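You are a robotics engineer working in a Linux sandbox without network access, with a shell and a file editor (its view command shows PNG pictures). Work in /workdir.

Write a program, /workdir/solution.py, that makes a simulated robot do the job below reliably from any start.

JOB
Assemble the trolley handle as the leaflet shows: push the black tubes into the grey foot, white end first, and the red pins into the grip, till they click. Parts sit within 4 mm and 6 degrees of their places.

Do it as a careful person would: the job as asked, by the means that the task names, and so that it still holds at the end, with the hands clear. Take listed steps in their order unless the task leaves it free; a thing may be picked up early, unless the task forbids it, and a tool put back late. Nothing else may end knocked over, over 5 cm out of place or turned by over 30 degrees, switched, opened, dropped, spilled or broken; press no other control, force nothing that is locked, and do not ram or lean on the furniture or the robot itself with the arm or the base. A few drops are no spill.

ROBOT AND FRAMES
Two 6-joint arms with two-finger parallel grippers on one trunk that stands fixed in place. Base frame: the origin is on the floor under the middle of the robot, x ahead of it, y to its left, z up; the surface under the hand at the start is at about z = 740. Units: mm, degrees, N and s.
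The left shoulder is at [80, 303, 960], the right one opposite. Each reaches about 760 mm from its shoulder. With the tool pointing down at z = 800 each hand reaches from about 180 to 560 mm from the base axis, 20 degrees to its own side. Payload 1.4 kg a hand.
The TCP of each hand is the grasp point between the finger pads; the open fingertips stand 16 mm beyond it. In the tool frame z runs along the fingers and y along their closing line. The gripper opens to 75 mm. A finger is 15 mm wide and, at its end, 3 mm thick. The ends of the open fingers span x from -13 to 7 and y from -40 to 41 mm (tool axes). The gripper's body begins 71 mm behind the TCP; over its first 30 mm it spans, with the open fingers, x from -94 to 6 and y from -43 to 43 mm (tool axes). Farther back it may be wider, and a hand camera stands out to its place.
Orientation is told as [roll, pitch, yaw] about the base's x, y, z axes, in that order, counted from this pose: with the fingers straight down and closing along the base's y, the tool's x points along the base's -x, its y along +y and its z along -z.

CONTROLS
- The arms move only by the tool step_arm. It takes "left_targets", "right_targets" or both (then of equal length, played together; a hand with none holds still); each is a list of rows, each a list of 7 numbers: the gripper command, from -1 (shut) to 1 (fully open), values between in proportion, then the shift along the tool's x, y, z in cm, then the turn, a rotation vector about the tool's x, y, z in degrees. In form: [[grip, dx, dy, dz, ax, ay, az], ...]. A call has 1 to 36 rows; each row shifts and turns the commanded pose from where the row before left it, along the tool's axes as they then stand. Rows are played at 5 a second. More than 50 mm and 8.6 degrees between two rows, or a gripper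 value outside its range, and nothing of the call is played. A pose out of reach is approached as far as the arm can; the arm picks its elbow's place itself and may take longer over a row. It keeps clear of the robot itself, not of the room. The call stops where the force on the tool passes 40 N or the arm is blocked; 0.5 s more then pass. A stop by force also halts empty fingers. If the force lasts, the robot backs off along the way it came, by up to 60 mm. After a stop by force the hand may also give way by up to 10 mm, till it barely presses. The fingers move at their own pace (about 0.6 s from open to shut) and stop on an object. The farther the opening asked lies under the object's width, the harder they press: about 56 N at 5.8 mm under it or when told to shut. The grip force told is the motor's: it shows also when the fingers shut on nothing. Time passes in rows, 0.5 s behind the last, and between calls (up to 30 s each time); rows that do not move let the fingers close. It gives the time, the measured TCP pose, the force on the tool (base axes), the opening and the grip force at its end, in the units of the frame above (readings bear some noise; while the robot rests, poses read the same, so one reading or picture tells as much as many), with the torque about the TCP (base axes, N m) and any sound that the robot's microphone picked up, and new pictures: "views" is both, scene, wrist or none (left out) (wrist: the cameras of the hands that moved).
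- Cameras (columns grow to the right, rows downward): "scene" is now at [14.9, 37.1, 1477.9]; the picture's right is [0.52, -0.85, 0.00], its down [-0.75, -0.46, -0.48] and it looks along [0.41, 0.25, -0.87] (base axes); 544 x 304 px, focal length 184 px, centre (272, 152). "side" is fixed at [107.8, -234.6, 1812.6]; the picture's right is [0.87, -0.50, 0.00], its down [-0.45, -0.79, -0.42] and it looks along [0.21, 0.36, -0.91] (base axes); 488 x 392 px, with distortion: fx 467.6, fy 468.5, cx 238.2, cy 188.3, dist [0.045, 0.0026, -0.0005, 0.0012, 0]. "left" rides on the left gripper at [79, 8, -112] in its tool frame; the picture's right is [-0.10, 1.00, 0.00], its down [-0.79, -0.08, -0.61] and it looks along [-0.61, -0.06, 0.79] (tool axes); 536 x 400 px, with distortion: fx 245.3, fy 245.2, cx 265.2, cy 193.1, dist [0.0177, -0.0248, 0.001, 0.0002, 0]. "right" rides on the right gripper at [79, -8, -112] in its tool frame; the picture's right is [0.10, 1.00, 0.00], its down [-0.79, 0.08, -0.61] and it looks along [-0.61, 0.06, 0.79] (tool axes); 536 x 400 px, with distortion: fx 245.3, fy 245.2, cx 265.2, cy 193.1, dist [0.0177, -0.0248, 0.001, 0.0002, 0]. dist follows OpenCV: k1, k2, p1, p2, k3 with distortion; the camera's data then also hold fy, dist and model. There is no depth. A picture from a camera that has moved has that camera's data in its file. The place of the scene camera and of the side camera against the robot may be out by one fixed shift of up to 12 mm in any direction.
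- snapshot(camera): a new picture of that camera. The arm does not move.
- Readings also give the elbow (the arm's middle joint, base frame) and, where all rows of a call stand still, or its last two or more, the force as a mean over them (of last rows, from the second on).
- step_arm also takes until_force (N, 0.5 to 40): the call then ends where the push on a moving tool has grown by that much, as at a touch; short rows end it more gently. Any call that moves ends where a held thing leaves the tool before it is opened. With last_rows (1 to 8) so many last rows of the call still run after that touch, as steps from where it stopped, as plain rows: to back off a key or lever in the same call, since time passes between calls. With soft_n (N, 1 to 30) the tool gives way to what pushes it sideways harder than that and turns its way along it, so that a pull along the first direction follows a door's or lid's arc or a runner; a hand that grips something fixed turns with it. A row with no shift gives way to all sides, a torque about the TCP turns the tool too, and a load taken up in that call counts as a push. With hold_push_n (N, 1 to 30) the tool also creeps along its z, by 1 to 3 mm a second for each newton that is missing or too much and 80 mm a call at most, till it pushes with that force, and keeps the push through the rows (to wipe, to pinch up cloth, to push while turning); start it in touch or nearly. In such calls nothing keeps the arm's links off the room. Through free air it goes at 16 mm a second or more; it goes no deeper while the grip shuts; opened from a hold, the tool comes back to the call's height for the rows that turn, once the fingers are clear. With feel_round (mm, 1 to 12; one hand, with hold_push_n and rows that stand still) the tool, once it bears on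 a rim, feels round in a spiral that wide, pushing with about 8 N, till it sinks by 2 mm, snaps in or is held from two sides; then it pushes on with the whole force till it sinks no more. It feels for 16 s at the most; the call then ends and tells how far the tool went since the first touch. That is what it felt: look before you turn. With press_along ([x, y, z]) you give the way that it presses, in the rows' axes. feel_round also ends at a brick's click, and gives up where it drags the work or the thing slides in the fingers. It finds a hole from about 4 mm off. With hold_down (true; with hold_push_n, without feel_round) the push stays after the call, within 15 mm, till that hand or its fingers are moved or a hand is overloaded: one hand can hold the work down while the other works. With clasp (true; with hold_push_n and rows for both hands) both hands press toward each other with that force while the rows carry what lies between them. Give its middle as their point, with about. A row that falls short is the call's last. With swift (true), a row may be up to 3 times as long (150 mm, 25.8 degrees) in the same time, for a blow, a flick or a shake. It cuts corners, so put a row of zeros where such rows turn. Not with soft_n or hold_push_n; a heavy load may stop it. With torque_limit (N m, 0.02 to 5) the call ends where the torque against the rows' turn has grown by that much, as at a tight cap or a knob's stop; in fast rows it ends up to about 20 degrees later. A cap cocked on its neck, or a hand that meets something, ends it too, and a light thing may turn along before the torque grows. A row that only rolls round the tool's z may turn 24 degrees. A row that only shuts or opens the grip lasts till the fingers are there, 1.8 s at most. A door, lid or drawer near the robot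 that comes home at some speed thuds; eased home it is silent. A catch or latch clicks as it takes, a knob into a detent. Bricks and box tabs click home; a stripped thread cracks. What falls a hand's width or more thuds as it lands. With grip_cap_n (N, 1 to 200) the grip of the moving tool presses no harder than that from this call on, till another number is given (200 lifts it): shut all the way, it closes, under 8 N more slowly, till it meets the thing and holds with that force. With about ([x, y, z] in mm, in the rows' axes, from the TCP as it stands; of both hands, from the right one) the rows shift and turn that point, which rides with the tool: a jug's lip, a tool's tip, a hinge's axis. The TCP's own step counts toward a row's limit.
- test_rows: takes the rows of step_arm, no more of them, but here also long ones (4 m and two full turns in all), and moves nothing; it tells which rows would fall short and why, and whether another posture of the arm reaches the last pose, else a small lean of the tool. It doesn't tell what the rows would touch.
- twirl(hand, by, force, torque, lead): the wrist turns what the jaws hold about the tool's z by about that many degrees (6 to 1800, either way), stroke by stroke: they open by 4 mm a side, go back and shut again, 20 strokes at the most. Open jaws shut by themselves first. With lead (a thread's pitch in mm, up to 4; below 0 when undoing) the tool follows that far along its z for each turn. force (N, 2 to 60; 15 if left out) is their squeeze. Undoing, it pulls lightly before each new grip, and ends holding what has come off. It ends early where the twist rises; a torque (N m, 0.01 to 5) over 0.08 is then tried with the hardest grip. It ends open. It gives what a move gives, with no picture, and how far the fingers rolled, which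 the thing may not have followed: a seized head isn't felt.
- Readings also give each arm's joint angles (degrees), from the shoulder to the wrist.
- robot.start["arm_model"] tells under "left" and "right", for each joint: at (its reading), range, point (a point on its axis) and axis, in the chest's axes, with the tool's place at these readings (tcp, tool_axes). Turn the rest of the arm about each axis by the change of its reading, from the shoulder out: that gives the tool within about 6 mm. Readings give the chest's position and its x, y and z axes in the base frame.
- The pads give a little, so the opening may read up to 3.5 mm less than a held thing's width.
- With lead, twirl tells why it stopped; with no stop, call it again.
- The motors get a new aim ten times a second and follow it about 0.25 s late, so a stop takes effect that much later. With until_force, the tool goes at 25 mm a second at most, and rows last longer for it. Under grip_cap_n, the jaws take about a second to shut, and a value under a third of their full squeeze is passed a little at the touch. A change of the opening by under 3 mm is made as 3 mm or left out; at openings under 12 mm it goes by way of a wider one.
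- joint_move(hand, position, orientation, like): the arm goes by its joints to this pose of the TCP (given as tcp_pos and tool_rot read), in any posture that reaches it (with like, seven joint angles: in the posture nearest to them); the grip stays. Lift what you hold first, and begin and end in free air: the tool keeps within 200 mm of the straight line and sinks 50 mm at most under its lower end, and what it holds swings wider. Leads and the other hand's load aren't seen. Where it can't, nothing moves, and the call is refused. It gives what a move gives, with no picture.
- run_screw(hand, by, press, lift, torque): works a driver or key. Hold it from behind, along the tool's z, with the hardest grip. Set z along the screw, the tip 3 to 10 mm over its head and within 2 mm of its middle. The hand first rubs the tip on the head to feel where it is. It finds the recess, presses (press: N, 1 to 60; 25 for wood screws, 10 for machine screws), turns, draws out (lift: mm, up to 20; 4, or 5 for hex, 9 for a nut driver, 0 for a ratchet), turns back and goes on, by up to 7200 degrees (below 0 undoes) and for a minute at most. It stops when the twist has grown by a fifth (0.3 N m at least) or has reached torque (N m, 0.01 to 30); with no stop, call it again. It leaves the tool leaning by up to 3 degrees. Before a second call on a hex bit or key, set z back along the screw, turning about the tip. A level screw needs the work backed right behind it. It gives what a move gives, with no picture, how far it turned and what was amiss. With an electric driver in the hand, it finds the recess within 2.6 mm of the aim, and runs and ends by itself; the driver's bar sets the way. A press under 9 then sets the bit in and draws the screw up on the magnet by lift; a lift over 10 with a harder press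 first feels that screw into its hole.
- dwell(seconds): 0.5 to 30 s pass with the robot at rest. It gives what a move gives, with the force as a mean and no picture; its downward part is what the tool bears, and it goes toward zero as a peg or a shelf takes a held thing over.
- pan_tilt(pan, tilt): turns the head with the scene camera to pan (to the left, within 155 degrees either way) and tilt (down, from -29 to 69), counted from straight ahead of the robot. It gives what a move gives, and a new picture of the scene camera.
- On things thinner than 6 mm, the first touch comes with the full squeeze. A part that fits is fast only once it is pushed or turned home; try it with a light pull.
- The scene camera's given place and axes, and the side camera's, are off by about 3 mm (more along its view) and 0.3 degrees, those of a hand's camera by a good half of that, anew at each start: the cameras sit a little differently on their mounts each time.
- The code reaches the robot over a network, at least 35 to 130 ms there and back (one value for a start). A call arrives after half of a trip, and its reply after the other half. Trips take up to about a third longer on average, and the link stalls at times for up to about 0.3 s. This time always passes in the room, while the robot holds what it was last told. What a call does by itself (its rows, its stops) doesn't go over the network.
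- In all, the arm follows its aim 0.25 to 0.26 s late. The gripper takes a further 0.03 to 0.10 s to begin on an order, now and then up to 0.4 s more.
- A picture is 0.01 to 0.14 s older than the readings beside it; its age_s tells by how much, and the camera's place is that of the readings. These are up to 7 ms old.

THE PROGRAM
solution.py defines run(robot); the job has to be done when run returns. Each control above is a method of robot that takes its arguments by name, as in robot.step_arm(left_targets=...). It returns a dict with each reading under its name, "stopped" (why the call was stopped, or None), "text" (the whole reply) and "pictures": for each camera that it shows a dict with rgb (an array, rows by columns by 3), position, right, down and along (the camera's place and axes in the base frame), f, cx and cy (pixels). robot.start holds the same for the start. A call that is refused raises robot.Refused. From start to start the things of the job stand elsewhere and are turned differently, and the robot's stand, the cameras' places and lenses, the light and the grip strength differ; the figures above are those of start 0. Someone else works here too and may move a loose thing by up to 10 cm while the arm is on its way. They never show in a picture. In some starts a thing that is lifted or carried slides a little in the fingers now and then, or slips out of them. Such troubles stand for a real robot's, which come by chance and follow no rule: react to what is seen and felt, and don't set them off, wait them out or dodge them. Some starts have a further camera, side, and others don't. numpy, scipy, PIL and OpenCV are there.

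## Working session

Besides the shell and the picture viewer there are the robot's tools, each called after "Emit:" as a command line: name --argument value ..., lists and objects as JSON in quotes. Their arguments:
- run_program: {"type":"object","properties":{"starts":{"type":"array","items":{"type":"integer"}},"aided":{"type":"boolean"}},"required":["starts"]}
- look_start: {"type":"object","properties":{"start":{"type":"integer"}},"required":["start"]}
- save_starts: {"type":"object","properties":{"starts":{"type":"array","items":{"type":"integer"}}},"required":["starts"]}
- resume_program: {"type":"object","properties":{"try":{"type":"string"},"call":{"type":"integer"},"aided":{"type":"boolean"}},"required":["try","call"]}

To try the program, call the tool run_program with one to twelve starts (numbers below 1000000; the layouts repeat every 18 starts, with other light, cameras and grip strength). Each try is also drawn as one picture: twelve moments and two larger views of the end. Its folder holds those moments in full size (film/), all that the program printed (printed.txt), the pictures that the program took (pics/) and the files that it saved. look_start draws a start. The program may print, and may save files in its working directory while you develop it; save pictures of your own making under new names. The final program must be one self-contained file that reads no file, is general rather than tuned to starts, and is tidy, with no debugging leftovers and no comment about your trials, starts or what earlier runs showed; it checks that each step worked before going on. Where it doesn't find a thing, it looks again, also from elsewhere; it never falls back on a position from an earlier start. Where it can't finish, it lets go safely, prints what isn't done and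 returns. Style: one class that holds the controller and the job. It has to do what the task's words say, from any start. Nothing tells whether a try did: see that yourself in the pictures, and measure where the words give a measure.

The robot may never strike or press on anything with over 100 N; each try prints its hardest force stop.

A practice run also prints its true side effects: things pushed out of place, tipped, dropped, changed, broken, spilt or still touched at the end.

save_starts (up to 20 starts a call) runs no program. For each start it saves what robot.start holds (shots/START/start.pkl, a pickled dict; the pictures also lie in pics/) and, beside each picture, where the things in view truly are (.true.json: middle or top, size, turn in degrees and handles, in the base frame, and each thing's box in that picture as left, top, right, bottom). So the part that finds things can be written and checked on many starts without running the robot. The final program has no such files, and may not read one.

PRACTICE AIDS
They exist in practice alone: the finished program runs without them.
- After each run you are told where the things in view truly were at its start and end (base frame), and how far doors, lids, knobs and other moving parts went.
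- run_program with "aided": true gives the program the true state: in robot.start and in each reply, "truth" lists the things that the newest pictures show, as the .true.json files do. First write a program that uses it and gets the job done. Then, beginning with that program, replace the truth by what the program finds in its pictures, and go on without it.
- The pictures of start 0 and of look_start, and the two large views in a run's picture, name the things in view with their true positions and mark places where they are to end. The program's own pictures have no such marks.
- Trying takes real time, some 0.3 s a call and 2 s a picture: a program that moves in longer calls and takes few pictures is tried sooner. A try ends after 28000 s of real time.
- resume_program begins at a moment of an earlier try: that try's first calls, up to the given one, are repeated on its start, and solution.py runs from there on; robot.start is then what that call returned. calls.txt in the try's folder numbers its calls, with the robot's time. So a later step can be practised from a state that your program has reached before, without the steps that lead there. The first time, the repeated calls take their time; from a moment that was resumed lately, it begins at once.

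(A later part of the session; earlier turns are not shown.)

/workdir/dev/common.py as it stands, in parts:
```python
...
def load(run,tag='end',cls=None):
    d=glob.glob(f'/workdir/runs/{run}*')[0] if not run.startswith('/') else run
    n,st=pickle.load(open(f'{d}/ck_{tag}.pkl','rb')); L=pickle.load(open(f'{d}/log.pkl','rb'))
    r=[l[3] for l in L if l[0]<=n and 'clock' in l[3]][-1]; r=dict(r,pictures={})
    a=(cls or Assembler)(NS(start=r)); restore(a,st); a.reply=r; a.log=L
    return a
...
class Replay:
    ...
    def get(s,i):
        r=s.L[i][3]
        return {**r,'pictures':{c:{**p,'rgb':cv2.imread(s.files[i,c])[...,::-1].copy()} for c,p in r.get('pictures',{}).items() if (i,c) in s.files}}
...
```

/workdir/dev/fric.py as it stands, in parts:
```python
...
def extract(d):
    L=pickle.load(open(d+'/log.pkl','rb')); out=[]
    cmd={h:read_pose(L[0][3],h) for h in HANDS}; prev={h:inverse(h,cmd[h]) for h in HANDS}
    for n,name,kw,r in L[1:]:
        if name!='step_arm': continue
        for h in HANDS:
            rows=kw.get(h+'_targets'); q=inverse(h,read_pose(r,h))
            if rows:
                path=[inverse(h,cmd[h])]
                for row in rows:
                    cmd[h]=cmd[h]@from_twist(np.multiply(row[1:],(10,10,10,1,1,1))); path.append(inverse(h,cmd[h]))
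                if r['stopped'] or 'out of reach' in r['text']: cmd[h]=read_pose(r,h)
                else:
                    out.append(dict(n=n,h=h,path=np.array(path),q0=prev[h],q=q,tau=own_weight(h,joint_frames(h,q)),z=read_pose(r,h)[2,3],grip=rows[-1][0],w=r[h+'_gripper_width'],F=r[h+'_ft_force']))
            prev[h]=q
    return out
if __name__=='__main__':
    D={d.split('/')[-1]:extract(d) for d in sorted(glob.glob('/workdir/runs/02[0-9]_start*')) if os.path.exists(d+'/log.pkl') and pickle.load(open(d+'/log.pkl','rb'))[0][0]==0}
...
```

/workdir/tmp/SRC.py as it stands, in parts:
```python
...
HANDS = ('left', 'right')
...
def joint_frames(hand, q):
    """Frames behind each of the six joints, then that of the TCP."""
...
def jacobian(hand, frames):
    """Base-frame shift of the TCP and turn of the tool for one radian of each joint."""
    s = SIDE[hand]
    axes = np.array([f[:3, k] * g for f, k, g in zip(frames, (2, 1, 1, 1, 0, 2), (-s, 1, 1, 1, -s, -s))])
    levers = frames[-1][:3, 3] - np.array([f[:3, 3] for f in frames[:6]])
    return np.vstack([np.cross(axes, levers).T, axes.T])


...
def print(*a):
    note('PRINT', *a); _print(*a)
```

```bash
cd /workdir && cat > tmp/t.py <<'E'
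import pickle,numpy as np
np.set_printoptions(precision=3,suppress=True,linewidth=200)
D=pickle.load(open('/workdir/tmp/fric.pkl','rb'))
S={}
for k,v in D.items(): S.setdefault(k.split('_')[1],[]).extend(v)
def last_run(p):
    d=np.diff(p); s=0; tot=0
    for x in d[::-1]:
        if abs(x)<1e-3: continue
        if s==0: s=np.sign(x)
        if np.sign(x)!=s: break
        tot+=x
    return tot
def rob(X,Y):
    w=np.ones(len(Y))
    for _ in range(20):
        c=np.linalg.lstsq(X*w[:,None],Y*w,rcond=None)[0]; r=Y-X@c; s=1.48*np.median(abs(r)); w=1/np.sqrt(1+(r/2/s)**2)
    return c,s
import matplotlib
E
python3 tmp/t.py 2>&1 | tail -1; sed -i '$d' tmp/t.py; cat >> tmp/t.py <<'E'
import cv2
im=np.full((2*330,3*500,3),255,np.uint8); cols=[(255,0,0),(0,160,0),(0,0,255),(200,0,200),(0,160,200),(0,0,0)]
for j in range(6):
    print('joint',j+1); A=[]
    for si,(s,v) in enumerate(sorted(S.items())):
        o=''
        for h in ('left','right'):
            X=[];Y=[]
            for e in v:
                if e['h']!=h or e['z']<790 or np.abs(e['F']).max()>5: continue
                m=last_run(e['path'][:,j])
                if abs(m)<2.5 or len(e['path'])<4: continue
                t=e['tau'][j]; X.append([1,t,np.sign(m),np.sign(m)*abs(t)]); Y.append(e['path'][-1,j]-e['q'][j])
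            if len(Y)<15: continue
            X=np.array(X);Y=np.array(Y); A.append(np.c_[X,Y])
            lo,hi=((-1,1),(0,14),(2,8),(-1,2.5),(-1.5,1.5),(-.6,.6))[j]
            for x,y in zip(X,Y):
                if abs(y)<1.5: cv2.circle(im,(int(j%3*500+(x[1]-lo)/(hi-lo)*480+10+(np.random.randn()*40 if j==0 else 0)),int(j//3*330+165-y*105)),2,cols[si],-1 if x[2]>0 else 1)
            c,sg=rob(X[:,[0,2]],Y); o+=f' {h} n{len(Y)} {c} s {sg:.2f}'
        if o: print('  ',s,o)
    A=np.vstack(A); print('   all',rob(A[:,:4],A[:,4]))
    for y in (-1,0,1): cv2.line(im,(j%3*500,j//3*330+165-y*105),(j%3*500+490,j//3*330+165-y*105),(150,150,150))
cv2.imwrite('/workdir/tmp/v.png',im)
E
python3 tmp/t.py
```

```text
ModuleNotFoundError: No module named 'matplotlib'
joint 1
   start0  left n20 [-0.08   0.201] s 0.12 right n24 [-0.079  0.18 ] s 0.05
   start1  left n15 [0.008 0.205] s 0.13
   start2  left n101 [-0.031  0.19 ] s 0.15 right n92 [0.032 0.235] s 0.10
   start3  left n87 [0.041 0.192] s 0.15 right n92 [0.078 0.252] s 0.18
   start4  left n67 [0.016 0.172] s 0.11 right n49 [-0.066  0.221] s 0.11
   start5  left n111 [0.094 0.113] s 0.26 right n96 [-0.108  0.215] s 0.16
   all (array([-0.002,  0.   ,  0.201,  0.   ]), np.float64(0.16542780818275693))
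joint 2
   start0  left n26 [-0.06   0.604] s 0.24 right n27 [-0.037  0.736] s 0.20
   start1  left n22 [-0.369  0.611] s 0.37
   start2  left n197 [-0.155  0.732] s 0.33 right n169 [-0.209  0.808] s 0.33
   start3  left n149 [-0.35  0.81] s 0.34 right n197 [-0.307  0.814] s 0.43
   start4  left n116 [-0.035  0.668] s 0.26 right n92 [-0.285  0.847] s 0.28
   start5  left n177 [-0.265  0.699] s 0.47 right n156 [-0.121  0.781] s 0.42
   all (array([ 0.152, -0.039,  0.086,  0.073]), np.float64(0.297841950043665))
joint 3
   start0  left n25 [-0.166  0.428] s 0.14 right n30 [-0.179  0.444] s 0.23
   start1  left n21 [-0.133  0.375] s 0.36 right n17 [-0.257  0.311] s 0.23
   start2  left n190 [-0.03   0.364] s 0.38 right n145 [-0.087  0.388] s 0.54
   start3  left n143 [-0.058  0.44 ] s 0.56 right n185 [0.05  0.336] s 0.59
   start4  left n117 [-0.002  0.336] s 0.58 right n99 [-0.065  0.343] s 0.31
   start5  left n173 [-0.12   0.407] s 0.43 right n151 [-0.14   0.283] s 0.54
   all (array([-0.348,  0.059,  0.434, -0.013]), np.float64(0.4576934987943273))
joint 4
   start0  left n22 [0.035 0.36 ] s 0.25 right n29 [-0.069  0.283] s 0.23
   start1  left n20 [0.108 0.464] s 0.33 right n15 [0.096 0.311] s 0.28
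   start2  left n185 [-0.176  0.23 ] s 0.29 right n172 [-0.03   0.304] s 0.37
   start3  left n147 [0.131 0.242] s 0.56 right n189 [-0.127  0.302] s 0.43
   start4  left n103 [-0.128  0.338] s 0.42 right n82 [-0.195  0.368] s 0.36
   start5  left n173 [0.112 0.267] s 0.38 right n145 [0.039 0.177] s 0.44
   all (array([-0.021, -0.123,  0.276, -0.026]), np.float64(0.39547177203696476))
joint 5
   start0  right n26 [0.    0.446] s 0.15
   start2  left n78 [-0.024  0.278] s 0.15 right n93 [-0.021  0.339] s 0.16
   start3  left n47 [0.005 0.299] s 0.18 right n80 [0.054 0.411] s 0.22
   start4  left n36 [-0.02   0.223] s 0.07 right n43 [-0.096  0.389] s 0.24
   start5  left n67 [-0.068  0.293] s 0.19 right n66 [0.004 0.395] s 0.14
   all (array([-0.01 ,  0.005,  0.29 ,  0.803]), np.float64(0.17543989724403627))
joint 6
   start0  left n19 [-0.073  0.253] s 0.14 right n24 [-0.025  0.332] s 0.19
   start2  left n109 [-0.051  0.294] s 0.22 right n94 [-0.027  0.306] s 0.21
   start3  left n75 [0.062 0.262] s 0.23 right n108 [0.037 0.33 ] s 0.24
   start4  left n72 [-0.097  0.254] s 0.20 right n53 [-0.072  0.253] s 0.20
   start5  left n105 [-0.014  0.242] s 0.36 right n96 [-0.11   0.299] s 0.22
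   all (array([-0.035,  0.   ,  0.285,  0.   ]), np.float64(0.24005012334549192))
```

View /workdir/tmp/v.png

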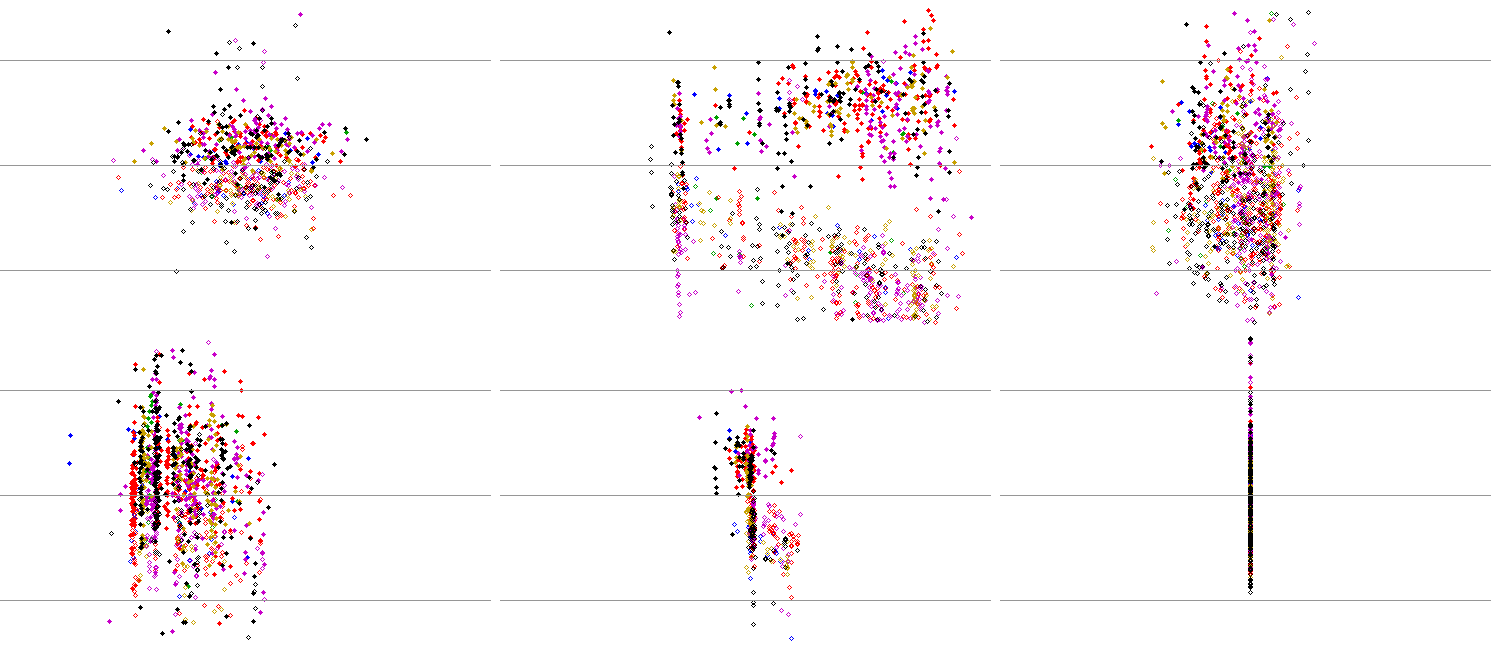

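```bash
cd /workdir && cat > tmp/t.py <<'E'
exec(open('/workdir/dev/common.py').read())
np.set_printoptions(precision=2)
D=pickle.load(open('/workdir/tmp/fric.pkl','rb'))
def last_run(p):
    d=np.diff(p); s=0; tot=0
    for x in d[::-1]:
        if abs(x)<1e-3: continue
        if s==0: s=np.sign(x)
        if np.sign(x)!=s: break
        tot+=x
    return tot
def rob(X,Y):
    w=np.ones(len(Y))
    for _ in range(20):
        c=np.linalg.solve((X*w[:,None]**2).T@X+1e-4*np.eye(X.shape[1]),(X*w[:,None]**2).T@Y); r=Y-X@c; s=1.48*np.median(abs(r)); w=1/np.sqrt(1+(r/2/s)**2)
    return c,s,r
def design(v,h):
    X=[];Y=[];J_=[]
    for e in v:
        if e['h']!=h or e['z']<790 or np.abs(e['F']).max()>5 or len(e['path'])<4: continue
        fr=joint_frames(h,e['q']); J=jacobian(h,fr); J[:3]=np.radians(J[:3]); p=fr[-1][:3,3]-(400,0,800)
        A=np.eye(6); A[:3,3:]=np.radians(np.cross(np.eye(3),p).T); M=np.linalg.solve(J,A)
        for j in range(6):
            m=last_run(e['path'][:,j])
            if abs(m)<2.5: continue
            X.append(np.r_[M[j],np.eye(6)[j]*np.sign(m),(j==1)*np.sign(m)*(e['tau'][1]-9),(j==2)*np.sign(m)*(e['tau'][2]-5)]); Y.append(e['path'][-1,j]-e['q'][j]); J_.append(j)
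    return np.array(X),np.array(Y),np.array(J_)
for k in ('027_start2','027_start3','027_start5','024_start4'):
    for h in HANDS:
        v=D[k]; N=v[-1]['n']
        for lo,hi in ((0,200),(200,500),(500,2000)):
            X,Y,J=design([e for e in v if lo<=e['n']<hi],h)
            if len(Y)<80: continue
            c,s,r=rob(X,Y); c0,s0,_=rob(X[:,6:],Y)
            print(k,h[0],lo,len(Y),'off',c[:6],'fr',c[6:12],c[12:],'s %.2f (%.2f)'%(s,s0),np.array([1.48*np.median(abs(r[J==j])) for j in range(6)]))
E
python3 tmp/t.py
```

```text
027_start2 l 0 105 off [-1.34  0.01 -0.25  0.04 -0.07 -0.07] fr [0.14 0.72 0.75 0.18 0.3  0.28] [0.12 0.52] s 0.18 (0.22) [0.08 0.2  0.46 0.2  0.15 0.21]
027_start2 r 200 108 off [-1.01  0.2   1.75  0.15 -0.06  0.  ] fr [0.25 0.74 0.45 0.31 0.33 0.35] [0.07 0.17] s 0.20 (0.24) [0.02 0.18 0.34 0.28 0.15 0.17]
027_start3 l 0 80 off [ 0.75 -0.08  1.1   0.09 -0.22 -0.08] fr [0.17 0.76 0.47 0.26 0.19 0.22] [0.09 0.14] s 0.16 (0.19) [0.11 0.07 0.21 0.18 0.17 0.16]
027_start3 r 500 195 off [ 1.62  2.07  3.2   0.11 -0.73 -0.13] fr [ 0.28  0.7  -0.01  0.22  0.45  0.35] [ 0.05 -0.32] s 0.27 (0.50) [0.09 0.32 0.49 0.36 0.27 0.16]
027_start5 l 200 93 off [-0.17  0.72  1.64  0.03 -0.24 -0.23] fr [0.11 0.75 0.44 0.36 0.2  0.25] [0.08 0.09] s 0.29 (0.31) [0.22 0.3  0.29 0.27 0.12 0.44]
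027_start5 l 500 106 off [-2.97  4.05  5.78 -0.39 -0.18 -0.05] fr [0.26 0.72 0.31 0.17 0.31 0.28] [ 0.06 -0.11] s 0.25 (0.85) [0.18 0.23 0.44 0.35 0.19 0.32]
027_start5 r 500 148 off [ 1.1  -2.28  1.7  -0.06 -0.02 -0.06] fr [0.24 0.68 0.14 0.02 0.39 0.26] [ 0.07 -0.14] s 0.29 (0.36) [0.1  0.37 0.47 0.33 0.21 0.16]
024_start4 l 0 113 off [-1.18  0.32 -0.5   0.07 -0.12 -0.18] fr [0.14 0.67 0.47 0.36 0.29 0.34] [ 0.08 -0.01] s 0.17 (0.22) [0.14 0.14 0.41 0.33 0.16 0.16]
024_start4 l 200 128 off [-2.17 -0.32 -2.03 -0.02  0.07 -0.16] fr [0.16 0.7  0.36 0.25 0.26 0.13] [0.07 0.13] s 0.16 (0.21) [0.13 0.15 0.28 0.29 0.02 0.09]
024_start4 r 200 138 off [ 0.1   0.78  2.19  0.29 -0.06 -0.02] fr [0.17 0.78 0.55 0.25 0.41 0.32] [ 0.06 -0.27] s 0.20 (0.30) [0.04 0.18 0.3  0.31 0.09 0.18]
```

```bash
cd /workdir && cat > tmp/t2.py <<'E'
exec(open('/workdir/tmp/t.py').read().split("for k in ('027")[0])
np.set_printoptions(precision=1)
fr=np.array([0.2,0.72,0.42,0.28,0.33,0.29,0.07,0.0])
for k,h in (('027_start5','left'),('027_start3','right')):
    v=[e for e in D[k] if e['h']==h]; print(k,h)
    rows=[(e['n'],)+design([e],h) for e in v]; rows=[r for r in rows if len(r[2])]
    i=0
    while i<len(rows):
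        j=i
        while j<len(rows) and sum(len(r[2]) for r in rows[i:j])<28: j+=1
        X=np.vstack([r[1] for r in rows[i:j]]); Y=np.concatenate([r[2] for r in rows[i:j]])-X[:,6:]@fr
        c,s,r=rob(X[:,:6],Y); print(rows[i][0],rows[j-1][0],c,'%.2f'%s); i=j
L=pickle.load(open('/workdir/runs/027_start5/log.pkl','rb'))
import collections,re
print(collections.Counter(re.sub(r'[-\d.]+','#',l) for n,name,kw,r in L for l in r['text'].split('\n')).most_common(60))
E
python3 tmp/t2.py | cut -c1-3000
```

```text
027_start5 left
2 20 [ 0.3 -0.  -0.6  0.1 -0.   0. ] 0.25
80 109 [-1.3 -1.   0.9 -0.1 -0.1 -0.3] 0.30
115 226 [ 0.3  0.6 -0.   0.1 -0.2 -0.2] 0.18
233 368 [ 0.4 -1.2  2.2 -0.1 -0.2 -0.3] 0.10
378 400 [-3.  -0.3  1.6  0.  -0.1 -0.5] 0.12
415 575 [-1.6  2.1  2.1  0.  -0.2 -0.2] 0.18
580 993 [-4.5  3.3  3.5 -0.3 -0.1 -0.2] 0.34
1012 1083 [-3.5  4.1  6.8 -0.4 -0.1  0. ] 0.18
1091 1125 [-3.8  4.5  6.1 -0.3 -0.2 -0.1] 0.28
1136 1140 [-0.7  0.3  0.2 -0.7 -0.2  1.9] 0.00
027_start3 right
4 35 [-0.6 -0.8 -0.4 -0.1 -0.1  0.1] 0.19
38 165 [ 0.7 -0.2  1.9  0.  -0.2 -0.1] 0.13
168 341 [-1.7 -1.  -0.9 -0.1  0.1 -0.1] 0.16
367 448 [-0.8  1.6  0.9  0.1 -0.2  0.2] 0.14
450 502 [-1.4  0.5  0.5 -0.2 -0.1  0.1] 0.11
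521 557 [ 0.1  1.2  1.3  0.1 -0.3  0. ] 0.14
590 651 [ 0.2  1.8  0.5 -0.  -0.3 -0.2] 0.19
657 686 [-1.   1.6  2.1 -0.1 -0.3 -0. ] 0.20
688 1020 [-0.6  0.7  1.2  0.  -0.3  0. ] 0.17
1024 1356 [-1.5 -0.3  0.3 -0.5 -0.3 -0.2] 0.29
1387 1481 [-1.7  0.3  0.4 -0.3 -0.3 -0.1] 0.26
1483 1486 [-5.6 -0.2 -1.1 -0.1  0.1  0.3] 0.20
[('clock: #', 1010), ('left_tcp_pos: [#, #, #]', 1010), ('left_tool_rot: [#, #, #]', 1010), ('left_ft_force: [#, #, #]', 1010), ('left_torque: [#, #, #]', 1010), ('left_gripper_width: #', 1010), ('left_grasp_force: #', 1010), ('left_joint angles: [#, #, #, #, #, #, #]', 1010), ('left_elbow: [#, #, #]', 1010), ('right_tcp_pos: [#, #, #]', 1010), ('right_tool_rot: [#, #, #]', 1010), ('right_ft_force: [#, #, #]', 1010), ('right_torque: [#, #, #]', 1010), ('right_gripper_width: #', 1010), ('right_grasp_force: #', 1010), ('right_joint angles: [#, #, #, #, #, #, #]', 1010), ('right_elbow: [#, #, #]', 1010), ('chest position: [#, #, #]', 1010), ('chest axes: [[#, #, #], [#, #, #], [#, #, #]]', 1010), ('head pan, tilt: [#, #]', 1010), ("right joints allow a turn about the tool's z of: [#, #]", 712), ("left joints allow a turn about the tool's z of: [#, #]", 458), ('left_mean force: [#, #, #]', 351), ('right_mean force: [#, #, #]', 351), ('every row is in reach', 137), ('heard: snap', 2)]
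```

```bash
cd /workdir && sed -n '5,7p' runs/027_start5/calls.txt | cut -c1-300; cat > tmp/t3.py <<'E'
src=open('/workdir/dev/fric.py').read().split("if __name__")[0].replace("for row in rows:","for row in map(RND,rows):")
exec(src); t=open('/workdir/tmp/t.py').read(); exec(t[t.index('def last_run'):t.index("for k in ('027")])
np.set_printoptions(precision=2)
for tag,RND in (('none',lambda r:r),('r2',lambda r:np.round(r,2)),('r3',lambda r:np.round(r,3)),('r1',lambda r:np.round(r,1)),('r2/1',lambda r:np.r_[np.round(r[:4],2),np.round(r[4:],1)])):
    o=tag
    for k in ('027_start5','027_start3','026_start5'):
        v=extract('/workdir/runs/'+k)
        for h in HANDS:
            X,Y,J=design(v,h); c,s,r=rob(X,Y); c0,s0,_=rob(X[:,6:],Y); o+=' %.2f/%.2f'%(s,s0)
    print(o)
E
python3 tmp/t3.py
```

```text
5 6.5 s pan_tilt
6 14.1 s step_arm
7 14.2 s test_rows
none 0.46/0.49 0.28/0.32 0.28/0.35 0.28/0.42 0.44/0.44 1.92/1.11
r2 0.23/0.26 0.24/0.23 0.19/0.22 0.19/0.22 0.48/0.47 1.86/0.92
r3 0.45/0.49 0.29/0.31 0.28/0.35 0.29/0.42 0.44/0.44 1.88/1.12
r1 4.00/4.42 3.56/2.47 1.96/2.06 2.73/2.62 1.01/1.38 2.80/2.37
r2/1 1.92/1.29 1.66/1.18 0.91/1.25 2.04/1.89 0.57/0.73 2.82/1.06
```

```bash
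cd /workdir && sed -i 's/for row in rows:/for row in np.round(rows,2):/' dev/fric.py && python3 dev/fric.py >/dev/null && cat > tmp/t2.py <<'E'
exec(open('/workdir/tmp/t.py').read().split("for k in ('027")[0])
np.set_printoptions(precision=1)
fr=np.array([0.2,0.72,0.42,0.28,0.33,0.29,0.07,0.0])
for k in ('026_start5','026_start3'):
  L=pickle.load(open(f'/workdir/runs/{k}/log.pkl','rb'))
  st=[(n,str(r.get('stopped'))[:70]) for n,name,kw,r in L if name=='step_arm' and (r['stopped'] or 'out of reach' in r['text'])]; print(k,st)
  cuts=[0]+[n for n,_ in st]+[9999]
  for h in HANDS:
    for lo,hi in zip(cuts,cuts[1:]):
        X,Y,J=design([e for e in D[k] if lo<e['n']<hi],h)
        if len(Y)<8: continue
        c,s,r=rob(X[:,:6],Y-X[:,6:]@fr); print(' ',h,lo,hi,len(Y),c,'%.2f'%s)
np.set_printoptions(precision=2)
for k in ('027_start2','027_start3','027_start5','024_start4','020_start1','021_start0'):
    for h in HANDS:
        X,Y,J=design(D[k],h); c,s,r=rob(X,Y); print(k,h[0],len(Y),'off',c[:6],'fr',c[6:12],c[12:],np.array([1.48*np.median(abs(r[J==j])) for j in range(6)]))
E
python3 tmp/t2.py
```

```text
026_start5 [(310, 'stopped in row 13 (left hand): the force on the tool passed its limit ')]
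  left 0 310 115 [ 0.1 -0.7  0.7  0.  -0.1 -0.1] 0.18
  left 310 9999 91 [  4.3   9.8 -10.8   3.5  -0.9  -0. ] 0.19
  right 0 310 102 [-0.5 -0.6  0.3  0.  -0.  -0. ] 0.20
  right 310 9999 78 [-7.9 -3.1 -7.9 -3.9  1.6 -0.1] 0.30
026_start3 [(197, 'stopped in row 11 (left hand): the arm was blocked (arm near the other'), (233, 'stopped in row 12 (right hand): the arm was blocked; the commanded pos'), (274, 'stopped in row 14 (right hand): the arm was blocked; the commanded pos')]
  left 0 197 73 [ 0.8 -0.6  1.5  0.  -0.2 -0.1] 0.18
  left 274 9999 83 [-0.9 10.1 -7.1  3.7  0.5  0.5] 0.24
  right 0 197 84 [-0.2  0.2  1.   0.1 -0.1  0. ] 0.23
  right 274 9999 80 [ -1.2  -3.5 -10.   -3.4   0.9  -0.9] 0.20
027_start2 l 185 off [ 0.28 -0.21  0.8   0.   -0.16 -0.05] fr [0.16 0.69 0.48 0.17 0.2  0.26] [0.1  0.15] [0.08 0.16 0.32 0.25 0.08 0.19]
027_start2 r 225 off [-0.04  0.27  0.77  0.03 -0.05 -0.02] fr [0.23 0.77 0.4  0.34 0.32 0.38] [0.07 0.08] [0.07 0.17 0.29 0.31 0.13 0.13]
027_start3 l 214 off [ 0.24 -0.24  0.99  0.01 -0.15 -0.04] fr [0.17 0.76 0.48 0.27 0.22 0.24] [0.06 0.25] [0.09 0.18 0.21 0.25 0.15 0.25]
027_start3 r 337 off [ 0.49  0.24  1.58  0.1  -0.21  0.04] fr [0.25 0.75 0.3  0.24 0.43 0.38] [ 0.04 -0.07] [0.1  0.23 0.34 0.23 0.12 0.13]
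027_start5 l 275 off [ 0.06 -0.51  0.85  0.05 -0.18 -0.17] fr [0.15 0.76 0.37 0.27 0.25 0.24] [0.06 0.02] [0.18 0.23 0.31 0.26 0.14 0.23]
027_start5 r 274 off [-0.16 -0.53  0.91 -0.02 -0.04  0.01] fr [0.22 0.68 0.29 0.13 0.4  0.25] [ 0.07 -0.18] [0.11 0.26 0.39 0.32 0.15 0.15]
024_start4 l 250 off [-0.34  0.04  0.26  0.08 -0.15 -0.17] fr [0.16 0.67 0.38 0.32 0.25 0.23] [0.08 0.01] [0.12 0.16 0.2  0.18 0.1  0.19]
024_start4 r 190 off [-0.11 -0.09  1.13  0.05 -0.13  0.02] fr [0.17 0.76 0.5  0.28 0.39 0.26] [0.05 0.21] [0.04 0.2  0.35 0.33 0.14 0.1 ]
020_start1 l 96 off [-0.69  0.43  0.79  0.2  -0.27 -0.24] fr [0.2  0.61 0.28 0.41 0.38 0.34] [ 0.06 -0.14] [0.12 0.33 0.26 0.23 0.1  0.25]
020_start1 r 84 off [ 1.06  0.29  1.49  0.07 -0.17 -0.04] fr [0.25 0.62 0.38 0.33 0.39 0.37] [0.08 0.01] [0.1  0.18 0.28 0.22 0.12 0.15]
021_start0 l 63 off [ 0.98 -0.09  1.11 -0.05 -0.21 -0.  ] fr [0.17 0.67 0.43 0.42 0.3  0.3 ] [ 0.08 -0.01] [0.1  0.14 0.19 0.18 0.14 0.12]
021_start0 r 83 off [ 0.52  0.54  1.7   0.16 -0.12  0.01] fr [0.2  0.74 0.36 0.19 0.38 0.32] [ 0.09 -0.17] [0.06 0.13 0.19 0.1  0.19 0.14]
```

```bash
cd /workdir && cat > tmp/t2.py <<'E'
exec(open('/workdir/tmp/t.py').read().split("for k in ('027")[0])
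np.set_printoptions(precision=2)
im=np.full((2*330,3*500,3),255,np.uint8); cols=[(255,0,0),(0,160,0),(0,0,255),(200,0,200),(0,160,200),(0,0,0)]
AL=[[] for _ in range(6)]
for si,k in enumerate(('027_start2','027_start3','027_start5','024_start4','023_start4','020_start1')):
  for h in HANDS:
    o=k+h[0]
    for j in range(6):
        X=[];Y=[]
        for e in D[k]:
            if e['h']!=h or e['z']<770 or np.abs(e['F']).max()>4.5 or (e['grip']==-1 and e['z']<785): continue
            p=e['path']; 
            if np.abs(np.diff(p,axis=0)).max()>2.5: continue
            m=e['q'][j]-e['q0'][j]; d=np.diff(p[:,j])*np.sign(m)
            if abs(m)<0.3 or d.min()<-0.03: continue
            X.append([1,np.sign(m),e['tau'][j]]); Y.append(p[-1,j]-e['q'][j])
        if len(Y)<8: o+=' | --'; continue
        X=np.array(X);Y=np.array(Y); c,s,r=rob(X[:,:2],Y); o+=f' | {len(Y)} {c[0]:.2f}±{c[1]:.2f} s{s:.2f}'; AL[j].append(np.c_[X,Y])
        lo,hi=((-1,1),(0,14),(2,8),(-1,2.5),(-.5,.5),(-.6,.6))[j]
        for x,y in zip(X,Y):
            if abs(y)<1.5: cv2.circle(im,(int(j%3*500+((x[2]-lo)/(hi-lo)*480+10 if j not in(0,5) else 40*(2*si+(h=='right'))+20+np.random.randn()*4)),int(j//3*330+165-y*105)),2,cols[si],-1 if x[1]>0 else 1)
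    print(o)
for j in range(6):
    A=np.vstack(AL[j]); print(j+1,rob(np.c_[A[:,:3],A[:,1]*abs(A[:,2])],A[:,3])[:2])
    for y in (-1,0,1): cv2.line(im,(j%3*500,j//3*330+165-y*105),(j%3*500+490,j//3*330+165-y*105),(150,150,150))
cv2.imwrite('/workdir/tmp/v.png',im)
E
python3 tmp/t2.py
```

```text
027_start2l | -- | 29 -0.16±0.82 s0.21 | 39 -0.07±0.35 s0.40 | 38 -0.08±0.22 s0.20 | -- | --
027_start2r | -- | 33 -0.11±0.84 s0.14 | 29 -0.08±0.38 s0.24 | 37 -0.01±0.36 s0.18 | -- | --
027_start3l | -- | 29 -0.20±0.85 s0.12 | 36 -0.08±0.35 s0.24 | 37 0.00±0.20 s0.24 | -- | --
027_start3r | -- | 59 -0.22±0.94 s0.16 | 64 0.01±0.28 s0.30 | 84 -0.06±0.21 s0.32 | -- | 17 -0.05±0.06 s0.12
027_start5l | 10 -0.01±0.11 s0.10 | 47 -0.09±0.82 s0.23 | 53 -0.15±0.34 s0.28 | 46 0.02±0.20 s0.28 | -- | 15 -0.08±0.15 s0.21
027_start5r | -- | 33 -0.18±0.91 s0.33 | 33 -0.01±0.23 s0.31 | 37 -0.02±0.17 s0.26 | -- | --
024_start4l | -- | 33 -0.10±0.77 s0.17 | 35 -0.09±0.35 s0.34 | 34 -0.05±0.32 s0.33 | -- | --
024_start4r | -- | 25 -0.21±1.00 s0.15 | 21 -0.08±0.27 s0.21 | 22 -0.01±0.17 s0.20 | -- | --
023_start4l | -- | 18 -0.10±0.83 s0.26 | 16 -0.13±0.37 s0.28 | 17 -0.02±0.33 s0.29 | -- | --
023_start4r | -- | 26 -0.24±1.02 s0.17 | 33 -0.02±0.32 s0.34 | 32 -0.18±0.25 s0.20 | -- | 8 -0.06±0.15 s0.14
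020_start1l | -- | 10 -0.60±0.79 s0.56 | 12 0.09±0.43 s0.42 | 10 0.10±0.33 s0.48 | -- | --
020_start1r | -- | -- | -- | -- | -- | --
1 (array([-0.01,  0.11,  0.  ,  0.  ]), np.float64(0.09819754073264349))
2 (array([ 0.15,  0.21, -0.03,  0.06]), np.float64(0.19088964706441036))
3 (array([-0.13,  0.54,  0.01, -0.05]), np.float64(0.35040349574988167))
4 (array([ 0.  ,  0.25, -0.2 , -0.07]), np.float64(0.28402346537563056))Traceback (most recent call last):
  File "/workdir/tmp/t2.py", line 24, in <module>
    A=np.vstack(AL[j]); print(j+1,rob(np.c_[A[:,:3],A[:,1]*abs(A[:,2])],A[:,3])[:2])
    return _nx.concatenate(arrs, 0, dtype=dtype, casting=casting)
           ~~~~~~~~~~~~~~~^^^^^^^^^^^^^^^^^^^^^^^^^^^^^^^^^^^^^^^
ValueError: need at least one array to concatenate
```

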